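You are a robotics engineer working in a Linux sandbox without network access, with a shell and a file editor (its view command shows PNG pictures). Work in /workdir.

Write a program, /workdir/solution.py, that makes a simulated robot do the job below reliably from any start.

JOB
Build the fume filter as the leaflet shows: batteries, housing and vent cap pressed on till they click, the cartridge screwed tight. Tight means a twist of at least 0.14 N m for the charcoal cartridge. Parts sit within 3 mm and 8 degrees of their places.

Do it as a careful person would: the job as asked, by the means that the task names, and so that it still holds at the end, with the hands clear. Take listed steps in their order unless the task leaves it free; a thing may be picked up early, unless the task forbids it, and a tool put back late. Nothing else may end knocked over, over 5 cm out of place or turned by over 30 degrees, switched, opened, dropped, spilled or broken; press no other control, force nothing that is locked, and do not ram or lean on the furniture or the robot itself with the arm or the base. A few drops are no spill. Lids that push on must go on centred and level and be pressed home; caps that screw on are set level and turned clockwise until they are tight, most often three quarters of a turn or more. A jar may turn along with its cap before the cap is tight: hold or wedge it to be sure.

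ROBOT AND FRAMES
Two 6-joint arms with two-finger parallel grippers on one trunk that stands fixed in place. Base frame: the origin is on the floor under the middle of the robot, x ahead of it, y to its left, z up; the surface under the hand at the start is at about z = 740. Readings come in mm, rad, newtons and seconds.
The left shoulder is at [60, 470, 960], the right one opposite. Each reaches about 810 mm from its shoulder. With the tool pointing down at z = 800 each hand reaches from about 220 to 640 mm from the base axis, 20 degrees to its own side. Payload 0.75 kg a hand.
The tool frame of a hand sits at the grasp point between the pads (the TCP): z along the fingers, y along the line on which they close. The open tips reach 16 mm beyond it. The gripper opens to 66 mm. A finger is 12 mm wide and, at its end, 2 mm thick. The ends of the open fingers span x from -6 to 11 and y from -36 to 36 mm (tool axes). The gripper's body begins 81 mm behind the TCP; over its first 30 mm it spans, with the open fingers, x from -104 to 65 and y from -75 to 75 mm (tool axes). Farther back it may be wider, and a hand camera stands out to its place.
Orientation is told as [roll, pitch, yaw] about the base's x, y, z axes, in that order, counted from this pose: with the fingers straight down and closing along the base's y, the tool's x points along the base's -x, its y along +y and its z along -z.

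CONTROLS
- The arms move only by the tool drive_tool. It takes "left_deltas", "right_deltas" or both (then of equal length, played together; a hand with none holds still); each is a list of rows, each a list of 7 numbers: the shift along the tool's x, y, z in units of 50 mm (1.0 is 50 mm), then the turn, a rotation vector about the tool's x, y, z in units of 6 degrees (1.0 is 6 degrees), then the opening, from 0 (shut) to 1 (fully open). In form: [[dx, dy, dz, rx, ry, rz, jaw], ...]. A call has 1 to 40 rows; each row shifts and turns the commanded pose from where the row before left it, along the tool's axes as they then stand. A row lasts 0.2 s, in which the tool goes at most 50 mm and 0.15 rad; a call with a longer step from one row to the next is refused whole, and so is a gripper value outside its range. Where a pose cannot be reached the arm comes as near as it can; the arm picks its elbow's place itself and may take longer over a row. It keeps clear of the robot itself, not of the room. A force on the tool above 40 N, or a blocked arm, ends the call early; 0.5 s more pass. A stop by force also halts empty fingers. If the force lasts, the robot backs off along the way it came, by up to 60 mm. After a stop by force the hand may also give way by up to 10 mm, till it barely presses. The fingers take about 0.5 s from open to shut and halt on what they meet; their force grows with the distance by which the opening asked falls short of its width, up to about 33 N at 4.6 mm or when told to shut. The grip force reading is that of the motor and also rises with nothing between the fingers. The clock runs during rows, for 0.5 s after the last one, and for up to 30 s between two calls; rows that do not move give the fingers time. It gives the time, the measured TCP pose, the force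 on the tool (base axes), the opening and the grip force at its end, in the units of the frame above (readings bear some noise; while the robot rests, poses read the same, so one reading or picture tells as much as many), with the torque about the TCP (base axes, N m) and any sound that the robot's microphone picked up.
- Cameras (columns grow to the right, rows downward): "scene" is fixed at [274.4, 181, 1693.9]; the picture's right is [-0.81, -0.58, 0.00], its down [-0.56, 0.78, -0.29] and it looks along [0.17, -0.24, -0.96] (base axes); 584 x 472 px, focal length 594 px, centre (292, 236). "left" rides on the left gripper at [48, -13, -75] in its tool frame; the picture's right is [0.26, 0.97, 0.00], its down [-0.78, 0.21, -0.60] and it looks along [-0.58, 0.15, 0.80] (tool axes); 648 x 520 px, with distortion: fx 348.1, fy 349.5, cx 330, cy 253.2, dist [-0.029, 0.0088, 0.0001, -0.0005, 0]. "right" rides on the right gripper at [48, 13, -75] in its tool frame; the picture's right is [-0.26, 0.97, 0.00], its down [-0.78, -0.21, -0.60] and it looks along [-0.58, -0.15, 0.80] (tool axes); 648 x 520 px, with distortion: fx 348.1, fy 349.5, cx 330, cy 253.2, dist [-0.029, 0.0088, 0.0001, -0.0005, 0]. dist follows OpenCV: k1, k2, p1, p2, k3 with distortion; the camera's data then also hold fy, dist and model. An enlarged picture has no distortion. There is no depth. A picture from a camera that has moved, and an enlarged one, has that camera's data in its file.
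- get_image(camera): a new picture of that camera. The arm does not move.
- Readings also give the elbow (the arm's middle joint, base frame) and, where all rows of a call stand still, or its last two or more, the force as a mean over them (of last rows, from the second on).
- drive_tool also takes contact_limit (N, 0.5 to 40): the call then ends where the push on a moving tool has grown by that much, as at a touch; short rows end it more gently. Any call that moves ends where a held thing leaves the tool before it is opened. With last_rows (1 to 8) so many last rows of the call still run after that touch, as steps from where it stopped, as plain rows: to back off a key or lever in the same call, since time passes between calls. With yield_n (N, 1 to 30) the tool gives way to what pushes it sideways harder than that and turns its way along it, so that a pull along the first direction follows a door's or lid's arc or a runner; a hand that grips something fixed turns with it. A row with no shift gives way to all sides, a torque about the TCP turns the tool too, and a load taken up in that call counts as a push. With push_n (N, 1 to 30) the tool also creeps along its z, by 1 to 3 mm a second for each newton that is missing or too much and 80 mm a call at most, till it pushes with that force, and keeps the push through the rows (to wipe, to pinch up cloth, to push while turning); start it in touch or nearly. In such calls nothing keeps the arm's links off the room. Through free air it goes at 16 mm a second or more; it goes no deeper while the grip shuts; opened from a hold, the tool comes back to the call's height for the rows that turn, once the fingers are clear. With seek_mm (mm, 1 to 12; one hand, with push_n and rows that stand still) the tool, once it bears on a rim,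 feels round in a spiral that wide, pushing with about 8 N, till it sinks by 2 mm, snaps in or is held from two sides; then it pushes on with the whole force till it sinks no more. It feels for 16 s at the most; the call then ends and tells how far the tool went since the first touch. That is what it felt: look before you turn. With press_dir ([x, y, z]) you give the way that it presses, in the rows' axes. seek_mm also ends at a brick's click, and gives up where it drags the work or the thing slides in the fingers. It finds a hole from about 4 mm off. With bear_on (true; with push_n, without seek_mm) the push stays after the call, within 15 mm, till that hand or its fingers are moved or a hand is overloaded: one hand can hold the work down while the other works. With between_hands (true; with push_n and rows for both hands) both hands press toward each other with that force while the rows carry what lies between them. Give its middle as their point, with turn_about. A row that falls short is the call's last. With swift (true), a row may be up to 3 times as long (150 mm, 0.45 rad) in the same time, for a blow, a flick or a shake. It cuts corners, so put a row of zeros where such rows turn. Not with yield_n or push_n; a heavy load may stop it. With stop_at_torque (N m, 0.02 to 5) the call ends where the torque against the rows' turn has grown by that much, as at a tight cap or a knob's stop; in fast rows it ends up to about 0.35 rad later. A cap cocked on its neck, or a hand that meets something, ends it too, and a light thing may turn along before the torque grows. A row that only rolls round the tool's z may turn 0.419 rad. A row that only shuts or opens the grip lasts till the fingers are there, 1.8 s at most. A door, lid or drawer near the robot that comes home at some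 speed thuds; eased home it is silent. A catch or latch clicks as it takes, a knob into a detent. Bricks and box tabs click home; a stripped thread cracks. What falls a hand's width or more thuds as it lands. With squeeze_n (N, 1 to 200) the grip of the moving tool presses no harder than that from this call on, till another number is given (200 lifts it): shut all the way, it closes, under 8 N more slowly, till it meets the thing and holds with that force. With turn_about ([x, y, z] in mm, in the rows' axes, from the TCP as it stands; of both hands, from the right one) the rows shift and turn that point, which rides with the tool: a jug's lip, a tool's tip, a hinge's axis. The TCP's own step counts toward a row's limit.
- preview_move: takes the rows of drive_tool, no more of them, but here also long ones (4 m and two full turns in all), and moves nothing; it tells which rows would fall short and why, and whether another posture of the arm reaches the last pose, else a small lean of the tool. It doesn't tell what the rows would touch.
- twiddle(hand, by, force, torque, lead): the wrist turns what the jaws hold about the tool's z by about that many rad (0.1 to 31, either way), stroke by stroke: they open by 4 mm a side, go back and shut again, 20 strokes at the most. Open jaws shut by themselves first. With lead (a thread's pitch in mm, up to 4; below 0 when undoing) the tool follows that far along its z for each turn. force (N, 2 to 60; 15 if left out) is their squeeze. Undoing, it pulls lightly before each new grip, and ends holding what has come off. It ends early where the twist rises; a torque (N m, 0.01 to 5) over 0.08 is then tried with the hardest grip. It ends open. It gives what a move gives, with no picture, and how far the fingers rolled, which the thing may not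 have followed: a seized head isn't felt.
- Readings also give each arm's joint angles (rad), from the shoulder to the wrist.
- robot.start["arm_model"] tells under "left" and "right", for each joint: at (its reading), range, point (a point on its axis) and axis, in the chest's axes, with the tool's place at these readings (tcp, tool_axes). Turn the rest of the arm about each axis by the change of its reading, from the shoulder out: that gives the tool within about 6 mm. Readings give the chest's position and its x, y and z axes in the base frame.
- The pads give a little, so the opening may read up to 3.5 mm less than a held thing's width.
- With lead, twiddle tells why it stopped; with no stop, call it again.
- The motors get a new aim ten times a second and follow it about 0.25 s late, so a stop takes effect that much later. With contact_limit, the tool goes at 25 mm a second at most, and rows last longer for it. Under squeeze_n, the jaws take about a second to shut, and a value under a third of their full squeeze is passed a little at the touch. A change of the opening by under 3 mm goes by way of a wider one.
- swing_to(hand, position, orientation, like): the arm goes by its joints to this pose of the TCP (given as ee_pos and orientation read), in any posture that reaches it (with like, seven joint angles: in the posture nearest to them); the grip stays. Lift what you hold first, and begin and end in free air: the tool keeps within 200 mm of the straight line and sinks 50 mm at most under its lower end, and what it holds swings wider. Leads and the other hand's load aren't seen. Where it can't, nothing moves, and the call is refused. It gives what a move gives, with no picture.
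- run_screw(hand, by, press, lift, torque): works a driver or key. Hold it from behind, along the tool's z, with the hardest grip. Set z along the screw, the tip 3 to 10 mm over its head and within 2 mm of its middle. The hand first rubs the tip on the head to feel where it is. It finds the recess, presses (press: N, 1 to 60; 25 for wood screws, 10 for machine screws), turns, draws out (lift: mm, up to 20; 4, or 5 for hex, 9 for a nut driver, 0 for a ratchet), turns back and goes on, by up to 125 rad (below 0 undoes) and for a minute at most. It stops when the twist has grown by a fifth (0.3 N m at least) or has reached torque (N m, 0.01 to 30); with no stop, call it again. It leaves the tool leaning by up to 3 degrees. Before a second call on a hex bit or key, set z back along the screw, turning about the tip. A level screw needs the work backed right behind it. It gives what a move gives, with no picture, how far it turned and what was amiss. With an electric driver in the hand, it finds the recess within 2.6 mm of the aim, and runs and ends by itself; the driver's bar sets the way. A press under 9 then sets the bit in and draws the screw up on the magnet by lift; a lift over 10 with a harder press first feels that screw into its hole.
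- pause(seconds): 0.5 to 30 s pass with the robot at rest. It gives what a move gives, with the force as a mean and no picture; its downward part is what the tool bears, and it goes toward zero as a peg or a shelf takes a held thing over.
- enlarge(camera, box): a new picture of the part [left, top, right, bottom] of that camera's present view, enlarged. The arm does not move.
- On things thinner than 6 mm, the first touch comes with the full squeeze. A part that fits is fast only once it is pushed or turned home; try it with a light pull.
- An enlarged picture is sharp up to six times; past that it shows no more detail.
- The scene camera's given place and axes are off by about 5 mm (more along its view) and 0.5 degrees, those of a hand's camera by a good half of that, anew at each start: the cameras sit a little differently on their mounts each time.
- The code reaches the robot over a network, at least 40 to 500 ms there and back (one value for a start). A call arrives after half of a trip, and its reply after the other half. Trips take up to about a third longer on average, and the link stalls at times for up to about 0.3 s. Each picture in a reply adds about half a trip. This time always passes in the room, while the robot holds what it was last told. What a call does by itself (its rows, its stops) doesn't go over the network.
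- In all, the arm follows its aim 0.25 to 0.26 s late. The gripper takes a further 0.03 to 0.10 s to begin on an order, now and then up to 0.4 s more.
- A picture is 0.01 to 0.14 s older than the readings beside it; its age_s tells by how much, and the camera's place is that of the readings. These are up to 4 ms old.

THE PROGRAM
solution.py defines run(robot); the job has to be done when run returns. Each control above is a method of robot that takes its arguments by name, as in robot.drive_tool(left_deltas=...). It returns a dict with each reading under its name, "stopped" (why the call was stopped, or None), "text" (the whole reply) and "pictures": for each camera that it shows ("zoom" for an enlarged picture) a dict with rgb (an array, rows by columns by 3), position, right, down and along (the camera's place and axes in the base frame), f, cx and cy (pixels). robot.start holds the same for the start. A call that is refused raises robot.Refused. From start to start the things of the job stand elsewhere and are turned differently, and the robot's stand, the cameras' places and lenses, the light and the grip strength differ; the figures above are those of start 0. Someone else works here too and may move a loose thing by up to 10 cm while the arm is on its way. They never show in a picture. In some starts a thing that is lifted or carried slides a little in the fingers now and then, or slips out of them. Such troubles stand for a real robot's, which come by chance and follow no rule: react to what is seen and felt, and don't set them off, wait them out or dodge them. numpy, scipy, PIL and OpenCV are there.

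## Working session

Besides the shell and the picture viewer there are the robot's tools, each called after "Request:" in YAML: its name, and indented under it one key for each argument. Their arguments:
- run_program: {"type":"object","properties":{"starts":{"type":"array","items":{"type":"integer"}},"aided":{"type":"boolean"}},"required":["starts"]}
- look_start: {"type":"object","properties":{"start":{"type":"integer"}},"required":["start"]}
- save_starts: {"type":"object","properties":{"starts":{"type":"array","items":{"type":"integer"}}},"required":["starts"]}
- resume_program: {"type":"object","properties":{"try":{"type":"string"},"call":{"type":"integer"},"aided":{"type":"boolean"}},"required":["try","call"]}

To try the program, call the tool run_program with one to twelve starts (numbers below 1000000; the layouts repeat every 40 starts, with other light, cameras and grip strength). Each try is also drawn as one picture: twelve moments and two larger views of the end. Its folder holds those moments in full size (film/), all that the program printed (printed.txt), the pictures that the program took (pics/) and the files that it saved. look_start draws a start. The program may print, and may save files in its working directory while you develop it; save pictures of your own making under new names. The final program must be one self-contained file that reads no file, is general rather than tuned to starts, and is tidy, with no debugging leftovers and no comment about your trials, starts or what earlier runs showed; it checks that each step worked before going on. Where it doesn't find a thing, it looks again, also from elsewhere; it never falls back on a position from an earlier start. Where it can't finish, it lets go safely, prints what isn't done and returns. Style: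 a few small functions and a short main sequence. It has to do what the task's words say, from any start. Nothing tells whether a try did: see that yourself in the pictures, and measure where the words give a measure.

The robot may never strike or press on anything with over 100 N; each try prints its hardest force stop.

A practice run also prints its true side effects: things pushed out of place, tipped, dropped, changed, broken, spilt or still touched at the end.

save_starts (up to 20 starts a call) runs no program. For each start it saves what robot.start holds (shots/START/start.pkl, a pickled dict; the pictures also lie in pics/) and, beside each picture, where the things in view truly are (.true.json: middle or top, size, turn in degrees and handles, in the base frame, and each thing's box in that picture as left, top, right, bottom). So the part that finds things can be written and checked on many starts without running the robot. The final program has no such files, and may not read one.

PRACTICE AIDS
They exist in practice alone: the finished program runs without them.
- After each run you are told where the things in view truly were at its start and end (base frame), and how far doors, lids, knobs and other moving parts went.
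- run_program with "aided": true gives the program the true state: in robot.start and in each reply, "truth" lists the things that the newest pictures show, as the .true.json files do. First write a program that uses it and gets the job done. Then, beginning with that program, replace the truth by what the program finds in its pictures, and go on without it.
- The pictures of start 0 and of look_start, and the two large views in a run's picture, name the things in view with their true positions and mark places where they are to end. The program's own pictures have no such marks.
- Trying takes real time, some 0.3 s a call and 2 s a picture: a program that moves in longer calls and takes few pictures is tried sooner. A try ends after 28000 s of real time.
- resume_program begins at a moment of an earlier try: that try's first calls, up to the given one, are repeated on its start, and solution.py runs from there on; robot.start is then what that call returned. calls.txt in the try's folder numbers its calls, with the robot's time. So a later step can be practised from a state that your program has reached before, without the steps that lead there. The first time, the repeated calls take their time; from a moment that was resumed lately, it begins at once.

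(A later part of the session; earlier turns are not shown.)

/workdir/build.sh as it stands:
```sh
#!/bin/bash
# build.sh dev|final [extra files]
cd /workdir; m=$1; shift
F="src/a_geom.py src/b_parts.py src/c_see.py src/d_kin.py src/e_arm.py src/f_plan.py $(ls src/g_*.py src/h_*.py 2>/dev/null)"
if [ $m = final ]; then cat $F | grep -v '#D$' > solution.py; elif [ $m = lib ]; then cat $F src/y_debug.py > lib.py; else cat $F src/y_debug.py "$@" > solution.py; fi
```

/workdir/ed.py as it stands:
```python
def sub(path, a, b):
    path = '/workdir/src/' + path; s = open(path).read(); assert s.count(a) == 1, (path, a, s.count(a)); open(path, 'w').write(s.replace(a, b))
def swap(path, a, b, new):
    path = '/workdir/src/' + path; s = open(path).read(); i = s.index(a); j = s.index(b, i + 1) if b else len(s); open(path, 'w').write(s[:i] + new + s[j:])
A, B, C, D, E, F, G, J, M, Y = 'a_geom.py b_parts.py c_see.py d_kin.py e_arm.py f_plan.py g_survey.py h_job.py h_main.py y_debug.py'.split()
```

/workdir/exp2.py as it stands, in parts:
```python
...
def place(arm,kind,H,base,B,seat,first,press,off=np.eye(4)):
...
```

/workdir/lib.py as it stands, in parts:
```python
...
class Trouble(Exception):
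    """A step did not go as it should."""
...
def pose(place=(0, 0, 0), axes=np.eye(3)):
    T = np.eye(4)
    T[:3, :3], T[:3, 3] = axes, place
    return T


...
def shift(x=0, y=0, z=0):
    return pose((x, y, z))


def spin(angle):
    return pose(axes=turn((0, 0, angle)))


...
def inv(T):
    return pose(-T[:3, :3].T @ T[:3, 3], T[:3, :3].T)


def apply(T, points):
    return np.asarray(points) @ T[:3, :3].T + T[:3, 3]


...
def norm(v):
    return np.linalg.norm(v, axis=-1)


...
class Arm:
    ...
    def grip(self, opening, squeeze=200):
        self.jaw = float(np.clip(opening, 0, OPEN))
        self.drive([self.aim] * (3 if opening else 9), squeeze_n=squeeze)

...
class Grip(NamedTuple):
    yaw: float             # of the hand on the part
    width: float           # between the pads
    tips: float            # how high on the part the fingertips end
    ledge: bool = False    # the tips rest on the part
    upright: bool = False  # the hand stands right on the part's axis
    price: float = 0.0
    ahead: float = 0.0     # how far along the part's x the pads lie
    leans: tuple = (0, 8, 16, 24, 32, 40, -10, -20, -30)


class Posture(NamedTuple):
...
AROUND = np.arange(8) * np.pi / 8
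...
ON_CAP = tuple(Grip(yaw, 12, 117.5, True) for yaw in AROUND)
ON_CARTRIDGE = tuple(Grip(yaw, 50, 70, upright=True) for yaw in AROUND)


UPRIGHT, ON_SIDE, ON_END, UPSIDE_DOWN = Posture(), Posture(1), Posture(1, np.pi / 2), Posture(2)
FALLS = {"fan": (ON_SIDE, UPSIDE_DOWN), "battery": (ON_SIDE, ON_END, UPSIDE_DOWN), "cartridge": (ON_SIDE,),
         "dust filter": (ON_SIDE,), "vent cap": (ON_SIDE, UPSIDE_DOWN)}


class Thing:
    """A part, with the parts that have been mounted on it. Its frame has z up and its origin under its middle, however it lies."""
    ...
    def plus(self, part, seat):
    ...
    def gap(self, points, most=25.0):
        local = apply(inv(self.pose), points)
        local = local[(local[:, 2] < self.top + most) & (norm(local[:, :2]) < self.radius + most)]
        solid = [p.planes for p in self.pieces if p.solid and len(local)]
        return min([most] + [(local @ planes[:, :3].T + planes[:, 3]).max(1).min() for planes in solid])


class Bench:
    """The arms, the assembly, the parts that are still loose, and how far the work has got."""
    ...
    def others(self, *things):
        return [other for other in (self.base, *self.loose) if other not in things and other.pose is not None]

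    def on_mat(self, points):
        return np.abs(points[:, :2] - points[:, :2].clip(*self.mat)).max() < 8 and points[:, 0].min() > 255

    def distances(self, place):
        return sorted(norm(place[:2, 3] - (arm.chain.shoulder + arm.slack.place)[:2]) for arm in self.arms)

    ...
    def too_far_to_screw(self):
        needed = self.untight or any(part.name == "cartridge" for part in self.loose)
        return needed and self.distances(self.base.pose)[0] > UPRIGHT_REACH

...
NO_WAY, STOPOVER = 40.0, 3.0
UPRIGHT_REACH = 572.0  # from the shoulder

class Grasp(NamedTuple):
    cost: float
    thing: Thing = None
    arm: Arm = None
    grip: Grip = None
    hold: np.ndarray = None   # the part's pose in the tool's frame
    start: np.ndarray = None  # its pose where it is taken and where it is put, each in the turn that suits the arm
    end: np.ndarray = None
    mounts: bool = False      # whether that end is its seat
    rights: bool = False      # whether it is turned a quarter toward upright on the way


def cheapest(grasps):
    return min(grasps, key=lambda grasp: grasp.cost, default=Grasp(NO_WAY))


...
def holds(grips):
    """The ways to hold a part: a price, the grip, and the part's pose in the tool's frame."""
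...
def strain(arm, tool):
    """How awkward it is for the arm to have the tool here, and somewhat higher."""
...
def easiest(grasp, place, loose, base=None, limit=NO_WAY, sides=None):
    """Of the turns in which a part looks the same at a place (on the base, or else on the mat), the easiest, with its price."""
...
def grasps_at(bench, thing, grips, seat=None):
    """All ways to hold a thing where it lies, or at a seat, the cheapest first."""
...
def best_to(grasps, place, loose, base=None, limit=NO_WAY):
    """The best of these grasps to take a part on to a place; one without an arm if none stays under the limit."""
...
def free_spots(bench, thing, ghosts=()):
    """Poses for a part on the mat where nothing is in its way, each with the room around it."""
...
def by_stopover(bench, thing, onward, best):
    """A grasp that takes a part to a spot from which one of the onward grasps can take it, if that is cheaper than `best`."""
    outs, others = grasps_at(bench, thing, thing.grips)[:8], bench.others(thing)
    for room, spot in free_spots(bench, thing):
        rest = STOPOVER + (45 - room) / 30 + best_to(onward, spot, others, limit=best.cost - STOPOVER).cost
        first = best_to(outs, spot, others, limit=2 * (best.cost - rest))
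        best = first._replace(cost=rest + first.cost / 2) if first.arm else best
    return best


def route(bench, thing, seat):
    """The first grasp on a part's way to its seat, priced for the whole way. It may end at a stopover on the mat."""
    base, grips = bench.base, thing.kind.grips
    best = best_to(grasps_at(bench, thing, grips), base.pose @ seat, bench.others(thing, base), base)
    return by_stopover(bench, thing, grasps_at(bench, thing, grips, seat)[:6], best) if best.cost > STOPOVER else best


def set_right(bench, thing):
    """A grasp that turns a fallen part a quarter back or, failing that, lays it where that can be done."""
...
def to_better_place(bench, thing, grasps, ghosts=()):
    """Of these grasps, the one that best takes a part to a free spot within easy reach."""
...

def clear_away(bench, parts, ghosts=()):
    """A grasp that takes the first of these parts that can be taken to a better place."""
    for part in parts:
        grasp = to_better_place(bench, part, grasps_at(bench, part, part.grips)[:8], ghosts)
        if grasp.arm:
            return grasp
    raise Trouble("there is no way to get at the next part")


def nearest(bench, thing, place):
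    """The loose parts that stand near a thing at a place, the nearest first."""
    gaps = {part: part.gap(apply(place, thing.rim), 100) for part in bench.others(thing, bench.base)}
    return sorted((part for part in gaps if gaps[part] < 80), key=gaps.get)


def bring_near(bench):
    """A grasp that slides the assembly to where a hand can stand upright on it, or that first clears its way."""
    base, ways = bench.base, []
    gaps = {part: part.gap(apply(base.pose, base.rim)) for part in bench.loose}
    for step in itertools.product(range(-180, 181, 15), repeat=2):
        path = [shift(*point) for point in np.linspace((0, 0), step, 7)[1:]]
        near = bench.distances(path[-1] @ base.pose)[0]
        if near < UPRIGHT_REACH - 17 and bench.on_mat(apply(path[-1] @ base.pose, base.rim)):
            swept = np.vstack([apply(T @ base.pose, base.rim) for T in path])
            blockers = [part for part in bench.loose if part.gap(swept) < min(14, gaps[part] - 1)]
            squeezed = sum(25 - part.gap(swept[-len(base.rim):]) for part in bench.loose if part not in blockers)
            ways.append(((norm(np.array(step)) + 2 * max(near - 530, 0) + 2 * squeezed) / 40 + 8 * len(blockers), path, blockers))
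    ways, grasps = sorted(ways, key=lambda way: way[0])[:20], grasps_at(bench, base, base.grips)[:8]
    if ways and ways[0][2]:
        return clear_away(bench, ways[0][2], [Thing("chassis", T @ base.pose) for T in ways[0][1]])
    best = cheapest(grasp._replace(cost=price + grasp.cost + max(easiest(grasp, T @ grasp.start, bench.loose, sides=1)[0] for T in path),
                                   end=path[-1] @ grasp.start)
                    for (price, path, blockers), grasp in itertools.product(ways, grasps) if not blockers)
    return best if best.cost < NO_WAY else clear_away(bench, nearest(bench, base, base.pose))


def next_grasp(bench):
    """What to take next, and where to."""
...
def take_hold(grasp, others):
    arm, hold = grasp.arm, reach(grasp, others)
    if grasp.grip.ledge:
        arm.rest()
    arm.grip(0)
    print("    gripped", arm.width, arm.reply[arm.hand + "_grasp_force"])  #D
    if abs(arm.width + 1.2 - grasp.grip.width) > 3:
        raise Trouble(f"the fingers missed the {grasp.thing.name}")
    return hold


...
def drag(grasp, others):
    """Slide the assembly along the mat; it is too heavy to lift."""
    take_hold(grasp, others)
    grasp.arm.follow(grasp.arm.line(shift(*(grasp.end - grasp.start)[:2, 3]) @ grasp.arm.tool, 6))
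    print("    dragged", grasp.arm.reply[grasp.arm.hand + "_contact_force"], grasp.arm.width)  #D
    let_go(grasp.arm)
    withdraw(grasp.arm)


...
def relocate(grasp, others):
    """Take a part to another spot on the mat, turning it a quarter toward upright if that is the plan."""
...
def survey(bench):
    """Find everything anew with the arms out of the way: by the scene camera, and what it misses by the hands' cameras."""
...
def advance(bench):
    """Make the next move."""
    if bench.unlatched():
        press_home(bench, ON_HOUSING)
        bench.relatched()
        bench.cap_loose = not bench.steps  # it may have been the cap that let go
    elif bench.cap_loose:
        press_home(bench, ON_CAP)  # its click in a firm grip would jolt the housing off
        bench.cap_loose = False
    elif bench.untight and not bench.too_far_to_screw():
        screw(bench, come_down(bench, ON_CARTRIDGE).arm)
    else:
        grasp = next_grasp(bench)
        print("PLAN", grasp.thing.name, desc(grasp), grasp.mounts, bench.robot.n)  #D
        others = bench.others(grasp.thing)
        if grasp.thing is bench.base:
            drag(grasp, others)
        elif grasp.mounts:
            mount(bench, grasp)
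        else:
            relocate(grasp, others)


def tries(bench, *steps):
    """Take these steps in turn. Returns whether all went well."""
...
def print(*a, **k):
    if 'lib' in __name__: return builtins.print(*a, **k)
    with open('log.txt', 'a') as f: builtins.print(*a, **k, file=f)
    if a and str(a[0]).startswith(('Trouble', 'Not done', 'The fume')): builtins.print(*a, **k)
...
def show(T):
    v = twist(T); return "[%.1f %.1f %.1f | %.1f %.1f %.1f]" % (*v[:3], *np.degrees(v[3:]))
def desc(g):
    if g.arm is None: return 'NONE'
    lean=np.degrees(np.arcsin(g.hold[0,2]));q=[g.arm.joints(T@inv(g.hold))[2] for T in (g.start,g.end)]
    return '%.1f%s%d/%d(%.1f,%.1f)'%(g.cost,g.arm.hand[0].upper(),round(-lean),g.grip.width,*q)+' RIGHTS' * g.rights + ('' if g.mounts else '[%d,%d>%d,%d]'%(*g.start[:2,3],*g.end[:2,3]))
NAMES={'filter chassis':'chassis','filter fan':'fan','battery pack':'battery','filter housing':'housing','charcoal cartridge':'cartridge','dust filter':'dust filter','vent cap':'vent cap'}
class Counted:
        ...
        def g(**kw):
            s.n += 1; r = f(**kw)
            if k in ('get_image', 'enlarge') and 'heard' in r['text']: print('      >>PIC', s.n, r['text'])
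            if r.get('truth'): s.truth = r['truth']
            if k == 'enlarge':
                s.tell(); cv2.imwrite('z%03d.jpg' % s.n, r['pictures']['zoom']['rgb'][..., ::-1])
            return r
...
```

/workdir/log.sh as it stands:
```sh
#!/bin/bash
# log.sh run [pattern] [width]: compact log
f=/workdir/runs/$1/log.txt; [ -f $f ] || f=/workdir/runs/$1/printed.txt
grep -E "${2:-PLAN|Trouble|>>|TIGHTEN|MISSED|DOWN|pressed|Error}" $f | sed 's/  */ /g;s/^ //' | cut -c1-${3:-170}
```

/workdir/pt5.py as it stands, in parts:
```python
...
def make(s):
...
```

```bash
cd /workdir && cat > pt6.py <<'E'
from pt5 import *
def why(s):
    b,off=make(s)
    for k in range(12):
        try: g=next_grasp(b)
        except Trouble: break
        t=g.thing
        if g.mounts: b.base=b.base.plus(t,b.steps.pop(0)[1]);b.loose.remove(t)
        elif t is b.base: t.pose=shift(*(g.end-g.start)[:2,3])@t.pose
        else: t.pose=g.end
    name,seat=b.steps[0]; out='%d %s far=%s base %s'%(s,name,b.too_far_to_screw(),show(b.base.pose))
    for p in b.loose:
        if p.name==name:
            free=[min(strain(a,p.pose@spin(x)@inv(h)) for x in np.linspace(0,2*np.pi,p.kind.sides,endpoint=False)) for (_,_,h) in holds(p.grips) for a in b.arms]
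            out+='\n   part %s dist %s grasps %d, unstrained %d, at seat %d; near %s'%(show(p.pose),np.round(b.distances(p.pose)),len(grasps_at(b,p,p.grips)),np.isfinite(free).sum(),len(grasps_at(b,p,p.kind.grips,seat)),[(o.name[:4],round(o.gap(apply(p.pose,p.rim),100))) for o in b.others(p) if o.gap(apply(p.pose,p.rim),100)<90])
    return out
if __name__=='__main__':
    from multiprocessing import Pool
    for l in Pool(2).imap(why,[int(a) for a in sys.argv[1:]]): print(l,flush=True)
E
python pt6.py 1 13 41 43 61 64 66 77 93 105 107 117
```

```text
1 battery far=False base [383.0 -30.6 740.0 | 0.0 0.0 -15.9]
   part [622.6 79.3 740.0 | 0.0 0.0 9.8] dist [686. 786.] grasps 0, unstrained 0, at seat 30; near [('dust', 84)]
13 housing far=False base [385.3 -64.7 740.0 | -0.0 -0.0 -149.9]
   part [422.5 207.1 740.0 | -0.0 -0.0 -139.6] dist [449. 773.] grasps 78, unstrained 78, at seat 8; near [('dust', 85), ('cart', 63)]
41 battery far=False base [456.3 165.6 740.0 | 0.0 0.0 177.8]
   part [601.7 25.7 740.0 | 0.0 0.0 170.2] dist [700. 737.] grasps 0, unstrained 0, at seat 18; near [('chas', 79)]
43 battery far=False base [399.4 -86.4 740.0 | 0.0 0.0 -12.7]
   part [621.0 64.1 740.0 | 0.0 0.0 15.0] dist [691. 775.] grasps 0, unstrained 0, at seat 29; near [('dust', 80)]
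61 battery far=False base [514.4 -142.5 740.0 | 0.0 0.0 99.9]
   part [605.2 28.3 740.0 | 0.0 0.0 91.7] dist [707. 729.] grasps 0, unstrained 0, at seat 16; near [('chas', 67)]
64 battery far=False base [462.0 -90.1 740.0 | 0.0 0.0 24.7]
   part [612.8 -4.4 740.0 | 0.0 0.0 5.8] dist [726. 729.] grasps 0, unstrained 0, at seat 21; near [('chas', 78)]
66 battery far=False base [505.9 -114.4 740.0 | 0.0 0.0 145.7]
   part [622.3 -21.7 740.0 | 0.0 0.0 125.1] dist [711. 749.] grasps 0, unstrained 0, at seat 16; near [('chas', 85)]
77 fan far=False base [390.5 28.6 740.0 | 0.0 0.0 -75.8]
   part [594.3 -35.0 740.0 | -0.0 -0.0 -173.8] dist [693. 732.] grasps 0, unstrained 0, at seat 17; near []
93 fan far=False base [482.6 91.0 740.0 | -0.0 -0.0 -119.9]
   part [609.5 -10.4 740.0 | -0.0 -0.0 -151.0] dist [713. 726.] grasps 0, unstrained 0, at seat 9; near []
105 battery far=False base [405.5 75.3 740.0 | 0.0 0.0 165.0]
   part [605.6 -10.8 740.0 | 0.0 0.0 -30.9] dist [715. 729.] grasps 0, unstrained 0, at seat 21; near []
107 fan far=False base [431.4 -94.6 740.0 | -0.0 -0.0 -109.6]
   part [598.0 22.3 740.0 | -0.0 -0.0 -168.8] dist [697. 731.] grasps 0, unstrained 0, at seat 12; near [('chas', 72)]
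117 dust filter far=False base [459.2 95.3 740.0 | 0.0 0.0 116.1]
   part [529.3 110.2 740.0 | 0.0 0.0 72.7] dist [596. 740.] grasps 0, unstrained 8, at seat 11; near [('chas', 19)]
```

```bash
cd /workdir && cat > pt7.py <<'E'
from pt5 import *
b,off=make(13)
for k in range(5):
    g=next_grasp(b);t=g.thing
    if g.mounts: b.base=b.base.plus(t,b.steps.pop(0)[1]);b.loose.remove(t)
    elif t is b.base: t.pose=shift(*(g.end-g.start)[:2,3])@t.pose
    else: t.pose=g.end
print(b.mat,[(t.name,show(t.pose)) for t in b.others()])
h=[t for t in b.loose if t.name=='housing'][0]; seat=b.steps[0][1]
on=grasps_at(b,h,h.kind.grips,seat); print([(g.arm.hand,round(g.cost,1),round(np.degrees(np.arcsin(g.hold[0,2])))) for g in on])
outs=grasps_at(b,h,h.grips); print([(g.arm.hand,round(g.cost,1),g.grip.width,round(np.degrees(np.arcsin(g.hold[0,2])))) for g in outs[:10]])
sp=list(free_spots(b,h)); print(len(sp))
for room,spot in sp:
    a=best_to(on,spot,b.others(h)); c=best_to(outs[:8],spot,b.others(h)); d=best_to(outs,spot,b.others(h))
    if a.arm: print(show(spot),round(room),'%.1f %.1f %.1f'%(a.cost,c.cost,d.cost))
E
python pt7.py | cut -c1-400 | head -30
```

```text
[[ 195. -218.]
 [ 548.  276.]] [('chassis', '[385.3 -64.7 740.0 | -0.0 -0.0 -149.9]'), ('dust filter', '[268.0 123.9 740.0 | 0.0 0.0 26.4]'), ('housing', '[422.5 207.1 740.0 | -0.0 -0.0 -139.6]'), ('cartridge', '[357.7 57.6 740.0 | 0.0 0.0 55.8]'), ('vent cap', '[290.0 0.0 740.0 | 0.0 0.0 67.5]')]
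[('right', np.float64(0.3), -8), ('right', np.float64(0.5), 0), ('right', np.float64(0.5), -16), ('right', np.float64(0.9), -24), ('right', np.float64(1.6), -32), ('right', np.float64(1.7), 20), ('right', np.float64(1.8), 10), ('right', np.float64(2.1), 30)]
[('left', np.float64(0.1), 56, 0), ('left', np.float64(0.2), 56, -8), ('left', np.float64(0.5), 56, -16), ('left', np.float64(0.7), 56, 10), ('left', np.float64(1.0), 56, -24), ('left', np.float64(1.2), 56, 20), ('left', np.float64(1.5), 32, 0), ('left', np.float64(1.5), 32, 0), ('left', np.float64(1.5), 32, 0), ('left', np.float64(1.5), 32, 0)]
165
[365.0 -175.0 740.0 | 0.0 0.0 0.0] 15 0.9 40.0 8.4
[415.0 -175.0 740.0 | 0.0 0.0 0.0] 17 0.4 40.0 40.0
[415.0 -150.0 740.0 | 0.0 0.0 30.0] 27 0.5 40.0 9.2
[440.0 -175.0 740.0 | 0.0 0.0 0.0] 29 0.4 40.0 40.0
[440.0 -150.0 740.0 | 0.0 0.0 30.0] 39 0.4 40.0 40.0
[440.0 -125.0 740.0 | 0.0 0.0 30.0] 17 2.2 40.0 8.0
[465.0 -175.0 740.0 | 0.0 0.0 0.0] 42 0.4 40.0 40.0
[465.0 -150.0 740.0 | 0.0 0.0 0.0] 20 0.5 40.0 40.0
[465.0 -150.0 740.0 | 0.0 0.0 30.0] 45 0.5 40.0 40.0
[465.0 -150.0 740.0 | 0.0 0.0 60.0] 21 0.5 40.0 40.0
[465.0 -125.0 740.0 | 0.0 0.0 30.0] 30 0.6 40.0 10.6
[490.0 -150.0 740.0 | 0.0 0.0 60.0] 33 0.6 40.0 40.0
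[490.0 -150.0 740.0 | 0.0 0.0 90.0] 18 0.7 40.0 40.0
[490.0 -150.0 740.0 | 0.0 0.0 120.0] 22 0.9 40.0 40.0
[490.0 -125.0 740.0 | 0.0 0.0 60.0] 19 0.7 40.0 40.0
[515.0 -150.0 740.0 | 0.0 0.0 90.0] 30 1.5 40.0 40.0
[515.0 -125.0 740.0 | 0.0 0.0 90.0] 17 1.7 40.0 40.0
[515.0 -75.0 740.0 | 0.0 0.0 90.0] 18 2.4 40.0 6.0
[515.0 -50.0 740.0 | 0.0 0.0 90.0] 15 4.1 40.0 4.9
[515.0 -25.0 740.0 | 0.0 0.0 90.0] 16 5.1 40.0 4.1
[515.0 0.0 740.0 | 0.0 0.0 90.0] 17 8.6 40.0 3.7
```

```bash
cd /workdir && python - <<'E'
from ed import *
sub(F,"""    leans: tuple = (0, 8, 16, 24, 32, 40, -10, -20, -30)
""","""    leans: tuple = (0, 8, 16, 24, 32, 40, -10, -20, -30)
    play: float = 3.0      # by how much the width may differ
""")
sub(F,"""ON_CARTRIDGE = tuple(Grip(yaw, 50, 70, upright=True) for yaw in AROUND)
""","""ON_CARTRIDGE = tuple(Grip(yaw, 50, 70, upright=True) for yaw in AROUND)
ANYHOW = tuple(Grip(yaw, 46, 8, leans=(32, 40, 48), play=28) for yaw in 2 * AROUND + [[0], [np.pi / 8]]).ravel()
""")
swap(F,"ANYHOW =","\n\n\nUPRIGHT, ON_SIDE","""ANYHOW = tuple(Grip(yaw, 46, 8, leans=(32, 40, 48), play=28) for yaw in (*AROUND, *AROUND + np.pi))  # to pull a small part nearer""")
sub(F,"""    rights: bool = False      # whether it is turned a quarter toward upright on the way
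""","""    rights: bool = False      # whether it is turned a quarter toward upright on the way
    slides: bool = False      # whether it stays on the mat all the way
""")
sub(F,"grasps_at(bench, thing, thing.grips)[:8], bench.others(thing)","grasps_at(bench, thing, thing.grips), bench.others(thing)")
swap(F,"def clear_away(","def nearest(",'''def clear_away(bench, parts, ghosts=()):
    """A grasp that takes the first of these parts that can be taken to a better place."""
    for part in parts:
        grasp = to_better_place(bench, part, grasps_at(bench, part, part.grips), ghosts)
        if grasp.arm and norm(grasp.end[:2, 3] - grasp.start[:2, 3]) > 25:
            return grasp
    return Grasp(NO_WAY)


''')
swap(F,"def bring_near(","",'''def lanes(bench, thing, reach, away_from):
    """Straight ways along the mat on which a thing comes within a reach, each with a price and the parts that stand in it."""
    gaps = {other: other.gap(apply(thing.pose, thing.rim)) for other in bench.others(thing)}
    for step in itertools.product(range(-180, 181, 15), repeat=2):
        path = [shift(*point) for point in np.linspace((0, 0), step, 7)[1:]]
        near, rim = bench.distances(path[-1] @ thing.pose)[0], apply(path[-1] @ thing.pose, thing.rim)
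        if near < reach and bench.on_mat(rim) and all(part.gap(rim, 100) > 80 for part in away_from):
            swept = np.vstack([apply(T @ thing.pose, thing.rim) for T in path])
            blockers = [other for other in gaps if other.gap(swept) < min(14, gaps[other] - 1)]
            squeezed = sum(25 - other.gap(rim) for other in gaps if other not in blockers)
            if any(step) and bench.base not in blockers:
                yield (norm(np.array(step)) + 2 * max(near - reach + 25, 0) + 2 * squeezed) / 40 + 8 * len(blockers), path, blockers


def slide_near(bench, thing, grips, reach, away_from=()):
    """A grasp that slides a thing to within a reach of a shoulder, or that first clears its way."""
    ways, grasps = sorted(lanes(bench, thing, reach, away_from), key=lambda way: way[0])[:20], grasps_at(bench, thing, grips)[:8]
    if ways and ways[0][2]:
        return clear_away(bench, ways[0][2], [Thing(thing.name, T @ thing.pose) for T in ways[0][1]])
    best = Grasp(NO_WAY)
    for (price, path, blockers), grasp in itertools.product(ways, grasps):
        if not blockers:
            price += grasp.cost + max(easiest(grasp, T @ grasp.start, bench.others(thing), sides=1)[0] for T in path)
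            best = cheapest([best, grasp._replace(cost=price, end=path[-1] @ grasp.start, slides=True)])
    return best


def options(bench):
    """Grasps that would bring the work on, the most direct first. Those without an arm are none."""
    base = bench.base
    if bench.too_far_to_screw():
        yield slide_near(bench, base, base.grips, UPRIGHT_REACH - 17)
        yield clear_away(bench, nearest(bench, base, base.pose))
        return
    name, seat = bench.steps[0]
    parts = sorted((part for part in bench.loose if part.name == name), key=lambda part: -part.posture.quarters)
    part = parts[0]
    yield cheapest(route(bench, each, seat) for each in parts) if part.posture == UPRIGHT else set_right(bench, part)
    if part.radius < 33 and bench.distances(part.pose)[0] > FAR:
        yield slide_near(bench, part, ANYHOW, FAR - 20)
    yield clear_away(bench, nearest(bench, part, base.pose @ seat if grasps_at(bench, part, part.grips) else part.pose))
    yield slide_near(bench, base, base.grips, UPRIGHT_REACH - 17, [part])


def next_grasp(bench):
    """What to take next, and where to."""
    for grasp in options(bench):
        if grasp.arm:
            return grasp
    raise Trouble("there is no way to get at the next part")
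''')
sub(F,"UPRIGHT_REACH = 572.0  # from the shoulder","UPRIGHT_REACH, FAR = 572.0, 660.0  # from the shoulder")
sub(J,"""    if abs(arm.width + 1.2 - grasp.grip.width) > 3:""","""    if abs(arm.width + 1.2 - grasp.grip.width) > grasp.grip.play:""")
sub(J,'''"""Slide the assembly along the mat; it is too heavy to lift."""''','''"""Slide a thing along the mat: the assembly, which is too heavy to lift, or a part that lies too far out for a proper grip."""''')
sub(M,"        if grasp.thing is bench.base:\n","        if grasp.slides:\n")
sub(Y,"' RIGHTS' * g.rights","' RIGHTS' * g.rights + ' SLIDES' * g.slides")
E
./build.sh lib; grep -n ANYHOW src/*.py; time timeout 560 python pt5.py 0 120 > tmp/pt5b.txt; wc -l tmp/pt5b.txt; grep -E 'FAIL|LOOP|NO[HC]' tmp/pt5b.txt | cut -c1-400; grep -o 'n=[0-9]*' tmp/pt5b.txt | sort -t= -k2 -n | uniq -c | tr '\n' ' '; grep -o 'max [0-9.]*' tmp/pt5b.txt | sort -k2 -n | tail -3;  grep -oE '(fan|bat|dus|ven|car) [^ ]* SLIDES[^ ]*' tmp/pt5b.txt
```

```text
src/f_plan.py:52:ANYHOW = tuple(Grip(yaw, 46, 8, leans=(32, 40, 48), play=28) for yaw in (*AROUND, *AROUND + np.pi))  # to pull a small part nearer
src/f_plan.py:359:        yield slide_near(bench, part, ANYHOW, FAR - 20)
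120 tmp/pt5b.txt
64 (np.int64(50), np.int64(0)) n=25 max 1.3 LOOP | fan 4.5L16/40(1.2,1.3)[537,184>315,-25] fan 0.9R16/40(1.6,1.4) bat 1.3R16/40(2.0,1.1) cha 1.7R16/47(1.4,1.5) SLIDES[461,-90>446,-105] cha 1.0R8/47(1.3,1.4) SLIDES[446,-105>431,-105] cha 0.9R8/47(1.4,1.5) SLIDES[431,-105>431,-120] cha 0.8R8/47(1.5,1.5) SLIDES[431,-120>416,-120] cha 0.7R8/47(1.5,1.6) SLIDES[416,-120>416,-135] cha 0.6R8/47(1.6,1.6) S
     13 n=7      27 n=8      30 n=9      21 n=10      16 n=11       7 n=12       3 n=13       1 n=14       1 n=17       1 n=25 max 1.5
max 1.6
max 1.7
bat 6.6L40/46(0.9,1.4) SLIDES[622,79>562,124]
bat 19.0R48/46(0.9,1.4) SLIDES[614,-95>554,-140]
bat 18.2L40/46(0.8,1.4) SLIDES[601,25>541,70]
bat 8.8L32/46(0.8,1.4) SLIDES[621,64>531,79]
bat 14.0L40/46(0.8,0.9) SLIDES[605,28>515,-46]
bat 17.7R48/46(0.9,0.9) SLIDES[622,-21>532,68]
fan 8.9R40/46(0.9,1.4) SLIDES[594,-35>534,-65]
fan 14.3R48/46(0.9,1.0) SLIDES[609,-10>534,49]
bat 18.9R48/46(0.9,0.8) SLIDES[605,-10>530,79]
fan 10.4L48/46(0.9,1.5) SLIDES[597,22>537,82]
real	3m19.392s
user	6m31.294s
sys	0m1.306s
```

```bash
cd /workdir && python - <<'E'
from ed import *
sub(F,"""    yield slide_near(bench, base, base.grips, UPRIGHT_REACH - 17, [part])
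""","""    if part in nearest(bench, base, base.pose):
        yield slide_near(bench, base, base.grips, UPRIGHT_REACH - 17, [part])
""")
E
grep -E 'n=(17|14|13)' tmp/pt5b.txt | cut -c1-700; grep '^117 ' tmp/pt5b.txt
cat > x7.py <<'E'


def run(robot):
    robot = Counted(robot); bench = Bench(robot); survey(bench)
    for k in range(3):
        parts = sorted((p for p in bench.loose if p.name in ('battery', 'fan')), key=lambda p: -bench.distances(p.pose)[0])
        part = parts[0]
        grips = [g._replace(leans=(48 if k != 1 else 40,)) for g in ANYHOW if round(np.degrees(g.yaw) * 2) % 180]
        g = slide_near(bench, part, grips, bench.distances(part.pose)[0] - 50)
        print('PLAN', part.name, desc(g), np.degrees(g.grip.yaw) if g.arm else '')
        if g.arm and g.slides: tries(bench, lambda b: drag(g, bench.others(part)))
        elif g.arm: tries(bench, lambda b: relocate(g, bench.others(g.thing)))
        tries(bench, free_hands, survey)
E
./build.sh dev x7.py
```

```text
12 (np.int64(50), np.int64(0)) n=13 max 0.7  | ven 4.3R16/50(1.5,1.1)[505,-184>315,75] cha 5.0R24/47(1.1,1.6) SLIDES[528,-69>498,-174] fan 4.7L32/40(2.2,1.0)[368,231>315,-125] fan 0.5R8/40(1.9,1.3) bat 1.7R24/40(1.5,1.4) bat 5.6L24/26(0.9,1.5)[543,65>315,-25] bat 0.4R8/40(1.5,1.5) hou 5.9L16/32(1.3,1.3)[503,132>365,0] hou 1.4R8/56(1.2,1.3) car 0.5R0/50(1.3,1.2) dus 3.6L16/34(1.7,1.3)[418,145>315,-25] dus 0.2R8/34(1.5,1.3) ven 0.9R16/50(1.1,1.5)
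29 (np.int64(0), np.int64(100)) n=13 max 1.1  | car 2.7R8/50(1.5,1.6)[442,-135>290,-50] cha 4.9R24/47(1.0,1.6) SLIDES[486,-9>426,-84] fan 4.4L0/40(2.1,1.6)[348,263>290,75] fan 1.1R16/40(1.1,1.5) bat 4.0R16/40(1.1,1.2) bat 4.9L0/26(1.2,1.5)[538,213>290,50] bat 0.8R16/40(1.3,1.7) hou 4.6L0/56(1.6,1.7)[422,190>290,100] hou 1.6R24/56(1.1,1.6) car 0.5R0/50(1.5,1.1) dus 3.0L32/34(1.4,1.0) ven 6.4L40/50(0.8,1.7)[587,0>290,-50] ven 0.2R8/50(1.6,1.3)
61 (np.int64(50), np.int64(50)) n=17 max 1.3  | cha 7.6R24/47(1.0,1.5) SLIDES[484,-7>514,-142] fan 1.1R8/40(1.4,1.2) bat 2.2R16/40(1.3,1.0) ven 1.7R8/50(1.7,1.4)[447,-197>315,0] cha 2.2R8/47(1.1,1.2) SLIDES[514,-142>484,-142] cha 1.3R8/47(1.2,1.3) SLIDES[484,-142>469,-142] cha 1.2R8/47(1.3,1.4) SLIDES[469,-142>454,-142] cha 1.0R8/47(1.4,1.5) SLIDES[454,-142>439,-142] bat 14.0L40/46(0.8,0.9) SLIDES[605,28>515,-46] bat 3.9R24/40(0.9,1.7) hou 5.6L8/56(1.6,1.2)[426,152>415,50] hou 2.2R24/56(1.0,1.6) car 3.9L24/50(1.5,1.1)[572,249>315,-100] car 0.1R0/50(1.7,1.4) dus 3.9L24/34(1.9,1.1)[483,258>315,-100] dus 0.0R0/34(1.7,1.3) ven 0.4R8/50(1.4,1.5)
107 (np.int64(50), np.int64(50)) n=14 max 1.5  | cha 3.3R16/47(1.1,1.5) SLIDES[476,-34>431,-94] fan 10.4L48/46(0.9,1.5) SLIDES[597,22>537,82] fan 4.6L24/40(0.9,1.4)[537,82>315,-50] fan 0.5R8/40(1.6,1.4) bat 3.7L8/40(1.3,1.2)[463,118>315,-25] bat 0.3R8/40(1.5,1.6) bat 5.0L8/26(1.4,1.3)[411,78>315,0] bat 0.9R16/40(1.5,1.3) hou 4.7L16/56(1.1,1.4)[595,191>340,0] hou 0.7R8/56(1.3,1.4) car 3.7L8/50(2.0,1.2)[358,199>315,-25] car 0.4R0/50(1.3,1.2) dus 3.3L40/34(1.9,1.1) ven 0.8R16/50(1.3,1.5)
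117 (np.int64(50), np.int64(50)) n=13 max 1.3  | cha 9.8L40/47(1.0,1.7) SLIDES[519,-24>459,95] fan 4.5R24/40(1.6,1.2)[441,-94>315,100] fan 0.7L8/40(1.8,1.2) bat 3.8L24/40(1.6,1.7) bat 4.6R8/40(1.7,1.3)[449,-185>315,0] bat 1.3L16/40(1.5,1.1) hou 0.8L8/56(1.8,1.2) car 4.6R16/50(1.4,1.1)[523,-163>315,75] car 1.1L0/50(1.6,1.0) ven 2.1R16/50(1.1,1.5)[400,27>315,0] cha 2.6L16/56(1.4,1.5) SLIDES[459,95>399,65] dus 1.3L16/34(1.0,1.5) ven 0.7L8/50(1.3,1.3)
117 (np.int64(50), np.int64(50)) n=13 max 1.3  | cha 9.8L40/47(1.0,1.7) SLIDES[519,-24>459,95] fan 4.5R24/40(1.6,1.2)[441,-94>315,100] fan 0.7L8/40(1.8,1.2) bat 3.8L24/40(1.6,1.7) bat 4.6R8/40(1.7,1.3)[449,-185>315,0] bat 1.3L16/40(1.5,1.1) hou 0.8L8/56(1.8,1.2) car 4.6R16/50(1.4,1.1)[523,-163>315,75] car 1.1L0/50(1.6,1.0) ven 2.1R16/50(1.1,1.5)[400,27>315,0] cha 2.6L16/56(1.4,1.5) SLIDES[459,95>399,65] dus 1.3L16/34(1.0,1.5) ven 0.7L8/50(1.3,1.3)
```

Request:
run_program:
  starts: [4,12,6,9]
  aided: true

```text
start 4: the program ran to its end; ended at 15 s after 6 calls; force stops 0; side effects: none; picture: runs/050_start4/film.png
truly, at the start (base frame, mm): filter chassis middle [377.0, 46.0, 750.0], turned -154.0 degrees; filter fan middle [567.0, 38.0, 750.0], turned 86.0 degrees; dust filter middle [294.0, 237.0, 750.0], turned 32.0 degrees; battery pack middle [508.0, 8.0, 751.0], turned 20.0 degrees; battery pack middle [549.0, -145.0, 751.0], turned 35.0 degrees; filter housing middle [472.0, 201.0, 760.0], turned -121.0 degrees; charcoal cartridge middle [323.0, -84.0, 768.0], turned 163.0 degrees; vent cap middle [479.0, -130.0, 752.0], turned 14.0 degrees; locating cone middle [338.0, 337.0, 748.0], turned 90.0 degrees; pouring gate middle [430.0, 353.0, 749.0], turned -70.0 degrees; locating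 cone middle [350.0, 391.0, 748.0], turned 90.0 degrees; printed tram middle [438.0, 425.0, 751.0], turned -98.0 degrees; locating cone middle [338.0, 445.0, 748.0], turned 90.0 degrees; parting bed middle [533.0, 405.0, 751.0], turned -87.0 degrees
truly, at the end (base frame, mm): filter chassis middle [377.0, 46.0, 750.0], turned -154.0 degrees; filter fan middle [567.0, 38.0, 750.0], turned 86.0 degrees; dust filter middle [294.0, 237.0, 750.0], turned 32.0 degrees; battery pack middle [508.0, 8.0, 751.0], turned 20.0 degrees; battery pack middle [549.0, -145.0, 751.0], turned 35.0 degrees; filter housing middle [472.0, 201.0, 760.0], turned -121.0 degrees; charcoal cartridge middle [323.0, -84.0, 768.0], turned 163.0 degrees; vent cap middle [479.0, -130.0, 752.0], turned 14.0 degrees; locating cone middle [338.0, 445.0, 748.0], turned 90.0 degrees; locating cone middle [350.0, 391.0, 748.0], turned 90.0 degrees; locating cone middle [338.0, 337.0, 748.0], turned 90.0 degrees; printed tram middle [438.0, 425.0, 751.0], turned -98.0 degrees; pouring gate middle [430.0, 353.0, 749.0], turned -70.0 degrees; scrap tray middle [496.0, -555.0, 753.0], turned 0.0 degrees; parting bed middle [533.0, 405.0, 751.0], turned -87.0 degrees

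start 12: the program ran to its end; ended at 64 s after 27 calls; force stops 0; side effects: none; picture: runs/050_start12/film.png
truly, at the start (base frame, mm): filter chassis middle [495.0, -88.0, 750.0], turned -163.0 degrees; filter fan middle [441.0, 157.0, 750.0], turned 101.0 degrees; dust filter middle [295.0, 66.0, 750.0], turned -106.0 degrees; battery pack middle [356.0, -127.0, 751.0], turned -15.0 degrees; battery pack middle [534.0, 14.0, 751.0], turned 9.0 degrees; filter housing middle [575.0, 155.0, 760.0], turned 85.0 degrees; charcoal cartridge middle [370.0, 95.0, 768.0], turned 71.0 degrees; vent cap middle [303.0, -201.0, 752.0], turned -83.0 degrees; locating cone middle [338.0, 287.0, 748.0], turned 90.0 degrees; pouring gate middle [430.0, 303.0, 749.0], turned -70.0 degrees; locating cone middle [350.0, 341.0, 748.0], turned 90.0 degrees; printed tram middle [438.0, 375.0, 751.0], turned -98.0 degrees; locating cone middle [338.0, 395.0, 748.0], turned 90.0 degrees; parting bed middle [533.0, 355.0, 751.0], turned -87.0 degrees; filter leaflet middle [748.0, 17.0, 873.0], turned -87.0 degrees
truly, at the end (base frame, mm): filter chassis middle [495.0, -88.0, 750.0], turned -163.0 degrees; filter fan middle [441.0, 157.0, 750.0], turned 101.0 degrees; dust filter middle [295.0, 66.0, 750.0], turned -106.0 degrees; battery pack middle [356.0, -127.0, 751.0], turned -15.0 degrees; battery pack middle [468.0, 7.0, 751.0], turned 12.0 degrees; filter housing middle [575.0, 155.0, 760.0], turned 85.0 degrees; charcoal cartridge middle [370.0, 95.0, 768.0], turned 71.0 degrees; vent cap middle [303.0, -201.0, 752.0], turned -83.0 degrees; locating cone middle [338.0, 395.0, 748.0], turned 90.0 degrees; locating cone middle [350.0, 341.0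, 748.0], turned 90.0 degrees; printed tram middle [438.0, 375.0, 751.0], turned -98.0 degrees; locating cone middle [338.0, 287.0, 748.0], turned 90.0 degrees; pouring gate middle [430.0, 303.0, 749.0], turned -70.0 degrees; scrap tray middle [496.0, -605.0, 753.0], turned 0.0 degrees; parting bed middle [533.0, 355.0, 751.0], turned -87.0 degrees
Trouble: the battery is not where it was

start 6: the program ran to its end; ended at 128 s after 57 calls; force stops 0; side effects: none; picture: runs/050_start6/film.png
truly, at the start (base frame, mm): filter chassis middle [389.0, 25.0, 750.0], turned 3.0 degrees; filter fan middle [525.0, 80.0, 750.0], turned 37.0 degrees; dust filter middle [374.0, 204.0, 750.0], turned -128.0 degrees; battery pack middle [450.0, -179.0, 751.0], turned 152.0 degrees; battery pack middle [531.0, -21.0, 751.0], turned 67.0 degrees; filter housing middle [549.0, 215.0, 760.0], turned -111.0 degrees; charcoal cartridge middle [339.0, -145.0, 768.0], turned 31.0 degrees; vent cap middle [443.0, -103.0, 752.0], turned -98.0 degrees; locating cone middle [338.0, 337.0, 748.0], turned 90.0 degrees; pouring gate middle [430.0, 353.0, 749.0], turned -70.0 degrees; locating cone middle [350.0, 391.0, 748.0], turned 90.0 degrees; printed tram middle [438.0, 425.0, 751.0], turned -98.0 degrees; locating cone middle [338.0, 445.0, 748.0], turned 90.0 degrees; parting bed middle [533.0, 405.0, 751.0], turned -87.0 degrees; filter leaflet middle [757.0, 46.0, 873.0], turned -83.0 degrees
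truly, at the end (base frame, mm): filter chassis middle [389.0, 25.0, 750.0], turned 3.0 degrees; filter fan middle [466.0, 127.0, 750.0], turned 37.0 degrees; dust filter middle [374.0, 204.0, 750.0], turned -128.0 degrees; battery pack middle [450.0, -179.0, 751.0], turned 152.0 degrees; battery pack middle [473.0, -49.0, 751.0], turned 67.0 degrees; filter housing middle [549.0, 215.0, 760.0], turned -111.0 degrees; charcoal cartridge middle [339.0, -145.0, 768.0], turned 31.0 degrees; vent cap middle [291.0, -76.0, 752.0], turned -61.0 degrees; locating cone middle [338.0, 445.0, 748.0], turned 90.0 degrees; locating cone middle [350.0, 391.0, 748.0], turned 90.0 degrees; locating cone middle [338.0, 337.0, 748.0], turned 90.0 degrees; printed tram middle [438.0, 425.0, 751.0], turned -98.0 degrees; pouring gate middle [430.0, 353.0, 749.0], turned -70.0 degrees; scrap tray middle [496.0, -555.0, 753.0], turned 0.0 degrees; parting bed middle [533.0, 405.0, 751.0], turned -87.0 degrees; long mould wall middle [411.0, 805.0, 773.0], turned -90.0 degrees

start 9: the program ran to its end; ended at 106 s after 39 calls; force stops 0; side effects: none; picture: runs/050_start9/film.png
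truly, at the start (base frame, mm): filter chassis middle [341.0, 7.0, 750.0], turned -2.0 degrees; filter fan middle [492.0, 234.0, 750.0], turned -162.0 degrees; dust filter middle [399.0, 208.0, 750.0], turned -4.0 degrees; battery pack middle [539.0, -87.0, 751.0], turned 111.0 degrees; battery pack middle [461.0, -114.0, 751.0], turned 88.0 degrees; filter housing middle [499.0, 62.0, 760.0], turned 65.0 degrees; charcoal cartridge middle [341.0, -166.0, 768.0], turned 64.0 degrees; vent cap middle [528.0, -245.0, 752.0], turned -54.0 degrees; locating cone middle [338.0, 287.0, 748.0], turned 90.0 degrees; pouring gate middle [430.0, 303.0, 749.0], turned -70.0 degrees; locating cone middle [350.0, 341.0, 748.0], turned 90.0 degrees; printed tram middle [438.0, 375.0, 751.0], turned -98.0 degrees; locating cone middle [338.0, 395.0, 748.0], turned 90.0 degrees; parting bed middle [533.0, 355.0, 751.0], turned -87.0 degrees; filter leaflet middle [751.0, 71.0, 873.0], turned -91.0 degrees
truly, at the end (base frame, mm): filter chassis middle [341.0, 7.0, 750.0], turned -2.0 degrees; filter fan middle [492.0, 234.0, 750.0], turned -162.0 degrees; dust filter middle [399.0, 208.0, 750.0], turned -4.0 degrees; battery pack middle [535.0, -168.0, 751.0], turned 73.0 degrees; battery pack middle [461.0, -114.0, 751.0], turned 88.0 degrees; filter housing middle [499.0, 62.0, 760.0], turned 65.0 degrees; charcoal cartridge middle [341.0, -166.0, 768.0], turned 64.0 degrees; vent cap middle [528.0, -245.0, 752.0], turned -54.0 degrees; locating cone middle [338.0, 395.0, 748.0], turned 90.0 degrees; locating cone middle [350.0, 341.0, 748.0], turned 90.0 degrees; printed tram middle [438.0, 375.0, 751.0], turned -98.0 degrees; locating cone middle [338.0, 287.0, 748.0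], turned 90.0 degrees; pouring gate middle [430.0, 303.0, 749.0], turned -70.0 degrees; scrap tray middle [496.0, -605.0, 753.0], turned 0.0 degrees; parting bed middle [533.0, 355.0, 751.0], turned -87.0 degrees; slotted block middle [388.0, 755.0, 749.0], turned -90.0 degrees
Trouble: the battery is not where it was
```

```bash
cd /workdir && for s in 4 12 6 9; do echo == $s; ./log.sh 050_start$s 'PLAN|Trouble|sight|reach|gripped|dragged|>>' 140; done
```

```text
== 4
PLAN fan NONE 
PLAN fan NONE 
PLAN fan NONE 
== 12
PLAN battery NONE 
PLAN battery 7.9L40/46(1.0,1.4) SLIDES[540,15>510,60] 337.5
#1 sight battery 0.92 moved [-4.6 0.5 0.0 | 0.0 0.0 -0.8] slack [6.9 0.3 0.3 | 0.8 -0.4 -0.0]
#2 sight battery 0.96 moved [0.8 0.3 0.0 | 0.0 0.0 -0.2] slack [6.9 0.3 0.2 | 1.0 -0.4 -0.0]
reach battery 21 [-1.4 -1.8 1.6 | 0.2 -0.2 0.1]
#3 sight battery 0.94 moved [0.1 0.2 0.0 | 0.0 0.0 -0.0] slack [6.9 0.3 0.1 | 1.2 -0.4 -0.0]
reach battery 21 [-0.5 -0.2 -2.2 | 0.1 0.1 -0.0]
#4 sight battery 0.90 moved [0.7 0.1 0.0 | 0.0 0.0 -0.1] slack [6.9 0.3 0.1 | 1.3 -0.5 -0.0]
reach battery 0 [-0.4 -0.3 0.9 | 0.4 -0.2 -0.0]
gripped 43.6 32.8
dragged [2.0, -4.0, 0.0] 43.6
PLAN battery 11.3R48/46(0.9,1.0) SLIDES[510,57>465,87] 247.49999999999997
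#5Trouble: the battery is not where it was
== 6
PLAN battery 12.6L48/46(1.1,1.3) SLIDES[532,-19>472,-49] 45.0
#1 sight battery 0.98 moved [-5.5 3.3 0.0 | 0.0 0.0 -4.3] slack [7.9 5.5 4.7 | -2.5 1.7 -0.0]
#2 sight battery 0.99 moved [1.5 -2.2 0.0 | 0.0 0.0 0.2] slack [7.9 5.5 4.8 | -2.6 1.7 0.0]
reach battery 21 [1.2 -1.3 0.3 | -0.4 -0.1 0.0]
#3 sight battery 0.92 moved [-0.1 0.1 0.0 | 0.0 0.0 -0.1] slack [7.9 5.5 4.7 | -2.7 2.0 0.0]
reach battery 0 [0.9 1.4 0.6 | -0.0 -0.1 0.1]
gripped 42.5 26.4
dragged [4.0, -2.4, 0.1] 42.5
PLAN fan 6.7L40/46(1.1,1.5) SLIDES[526,82>466,127] 247.49999999999997
#4 sight fan 0.88 moved [1.8 -3.4 0.0 | 0.0 0.0 -3.1] slack [2.6 8.0 -5.3 | -3.5 1.8 -0.0]
#5 sight fan 0.85 moved [0.5 1.4 0.0 | 0.0 0.0 0.0] slack [2.6 8.0 -4.8 | -3.6 1.9 -0.0]
reach fan 19 [-1.7 2.0 -3.0 | 0.2 -0.5 -0.1]
#6 sight fan 0.87 moved [0.0 -0.0 0.0 | 0.0 0.0 -0.1] slack [2.6 8.0 -4.9 | -3.6 1.8 -0.0]
reach fan 19 [1.0 -0.0 -1.2 | -0.0 -0.1 0.1]
#7 sight fan 0.83 moved [-0.2 -0.4 0.0 | 0.0 0.0 -0.1] slack [2.6 8.0 -5.2 | -3.7 2.0 -0.0]
reach fan 0 [-0.6 -0.6 0.8 | 0.0 -0.0 0.4]
gripped 47.2 25.9
dragged [0.3, 0.3, 1.6] 47.1
PLAN battery 4.4R8/50(1.3,1.7)[445,-102>290,-75] 0.0
#8 sight vent cap 0.99 moved [-1.2 1.4 0.0 | 0.0 0.0 -6.0] slack [2.2 -1.5 -2.4 | -3.4 0.1 0.0]
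#9 sight vent cap 1.00 moved [0.2 -1.1 0.0 | 0.0 0.0 -0.3] slack [2.2 -1.5 -3.1 | -3.5 0.1 -0.0]
reach vent cap 23 [-0.5 1.0 -2.1 | 0.1 0.2 0.2]
#10 sight vent cap 1.00 moved [-0.3 -0.4 0.0 | 0.0 0.0 -0.1] slack [2.2 -1.5 -2.5 | -3.5 0.1 0.0]
reach vent cap 0 [0.2 0.9 0.7 | 0.1 0.1 0.3]
gripped 48.7 26.1
== 9
PLAN battery 9.0R48/46(1.2,1.6) SLIDES[543,-68>528,-143] 67.5
#1 sight battery 0.98 moved [-3.7 5.7 0.0 | 0.0 0.0 -3.9] slack [5.9 8.4 -1.4 | -4.9 0.0 0.0]
#2 sight battery 0.99 moved [0.5 -1.1 0.0 | 0.0 0.0 0.0] slack [5.9 8.4 -1.6 | -5.0 -0.1 -0.0]
reach battery 21 [-0.1 0.1 1.1 | 0.3 0.1 0.1]
#3 sight battery 0.92 moved [0.2 0.6 0.0 | 0.0 0.0 0.1] slack [5.9 8.4 -1.2 | -5.2 -0.1 -0.0]
reach battery 0 [-0.0 1.0 0.9 | -0.1 -0.2 -0.1]
gripped 25.0 29.8
dragged [1.1, 1.6, 0.9] 25.0
PLAN battery 6.4R40/46(1.4,1.7) SLIDES[530,-138>485,-183] 247.49999999999997
#4Trouble: the battery is not where it was
PLAN battery 8.6R48/46(1.1,1.5) SLIDES[615,-121>540,-151] 67.5
#5 sight battery 0.99 moved [-2.2 1.4 0.0 | 0.0 0.0 -2.8] slack [7.6 12.0 -1.4 | -5.0 1.0 0.0]
#6 sight battery 0.99 moved [0.9 -0.8 0.0 | 0.0 0.0 0.0] slack [7.6 12.0 -1.1 | -4.9 1.1 0.1]
reach battery 21 [0.6 -1.2 -0.5 | -0.4 0.0 -0.1]
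#7 sight battery 0.89 moved [0.3 -0.0 0.0 | 0.0 0.0 -0.3] slack [7.6 12.0 -1.4 | -5.1 1.3 0.1]
reach battery 0 [0.1 0.7 -1.0 | -0.1 0.0 0.3]
gripped 25.2 30.5
dragged [0.5, 1.9, 0.5] 25.2
```

```bash
cd /workdir; ./build.sh dev && rm -rf src_051 && cp -r src src_051
```

```text
(no output)
```

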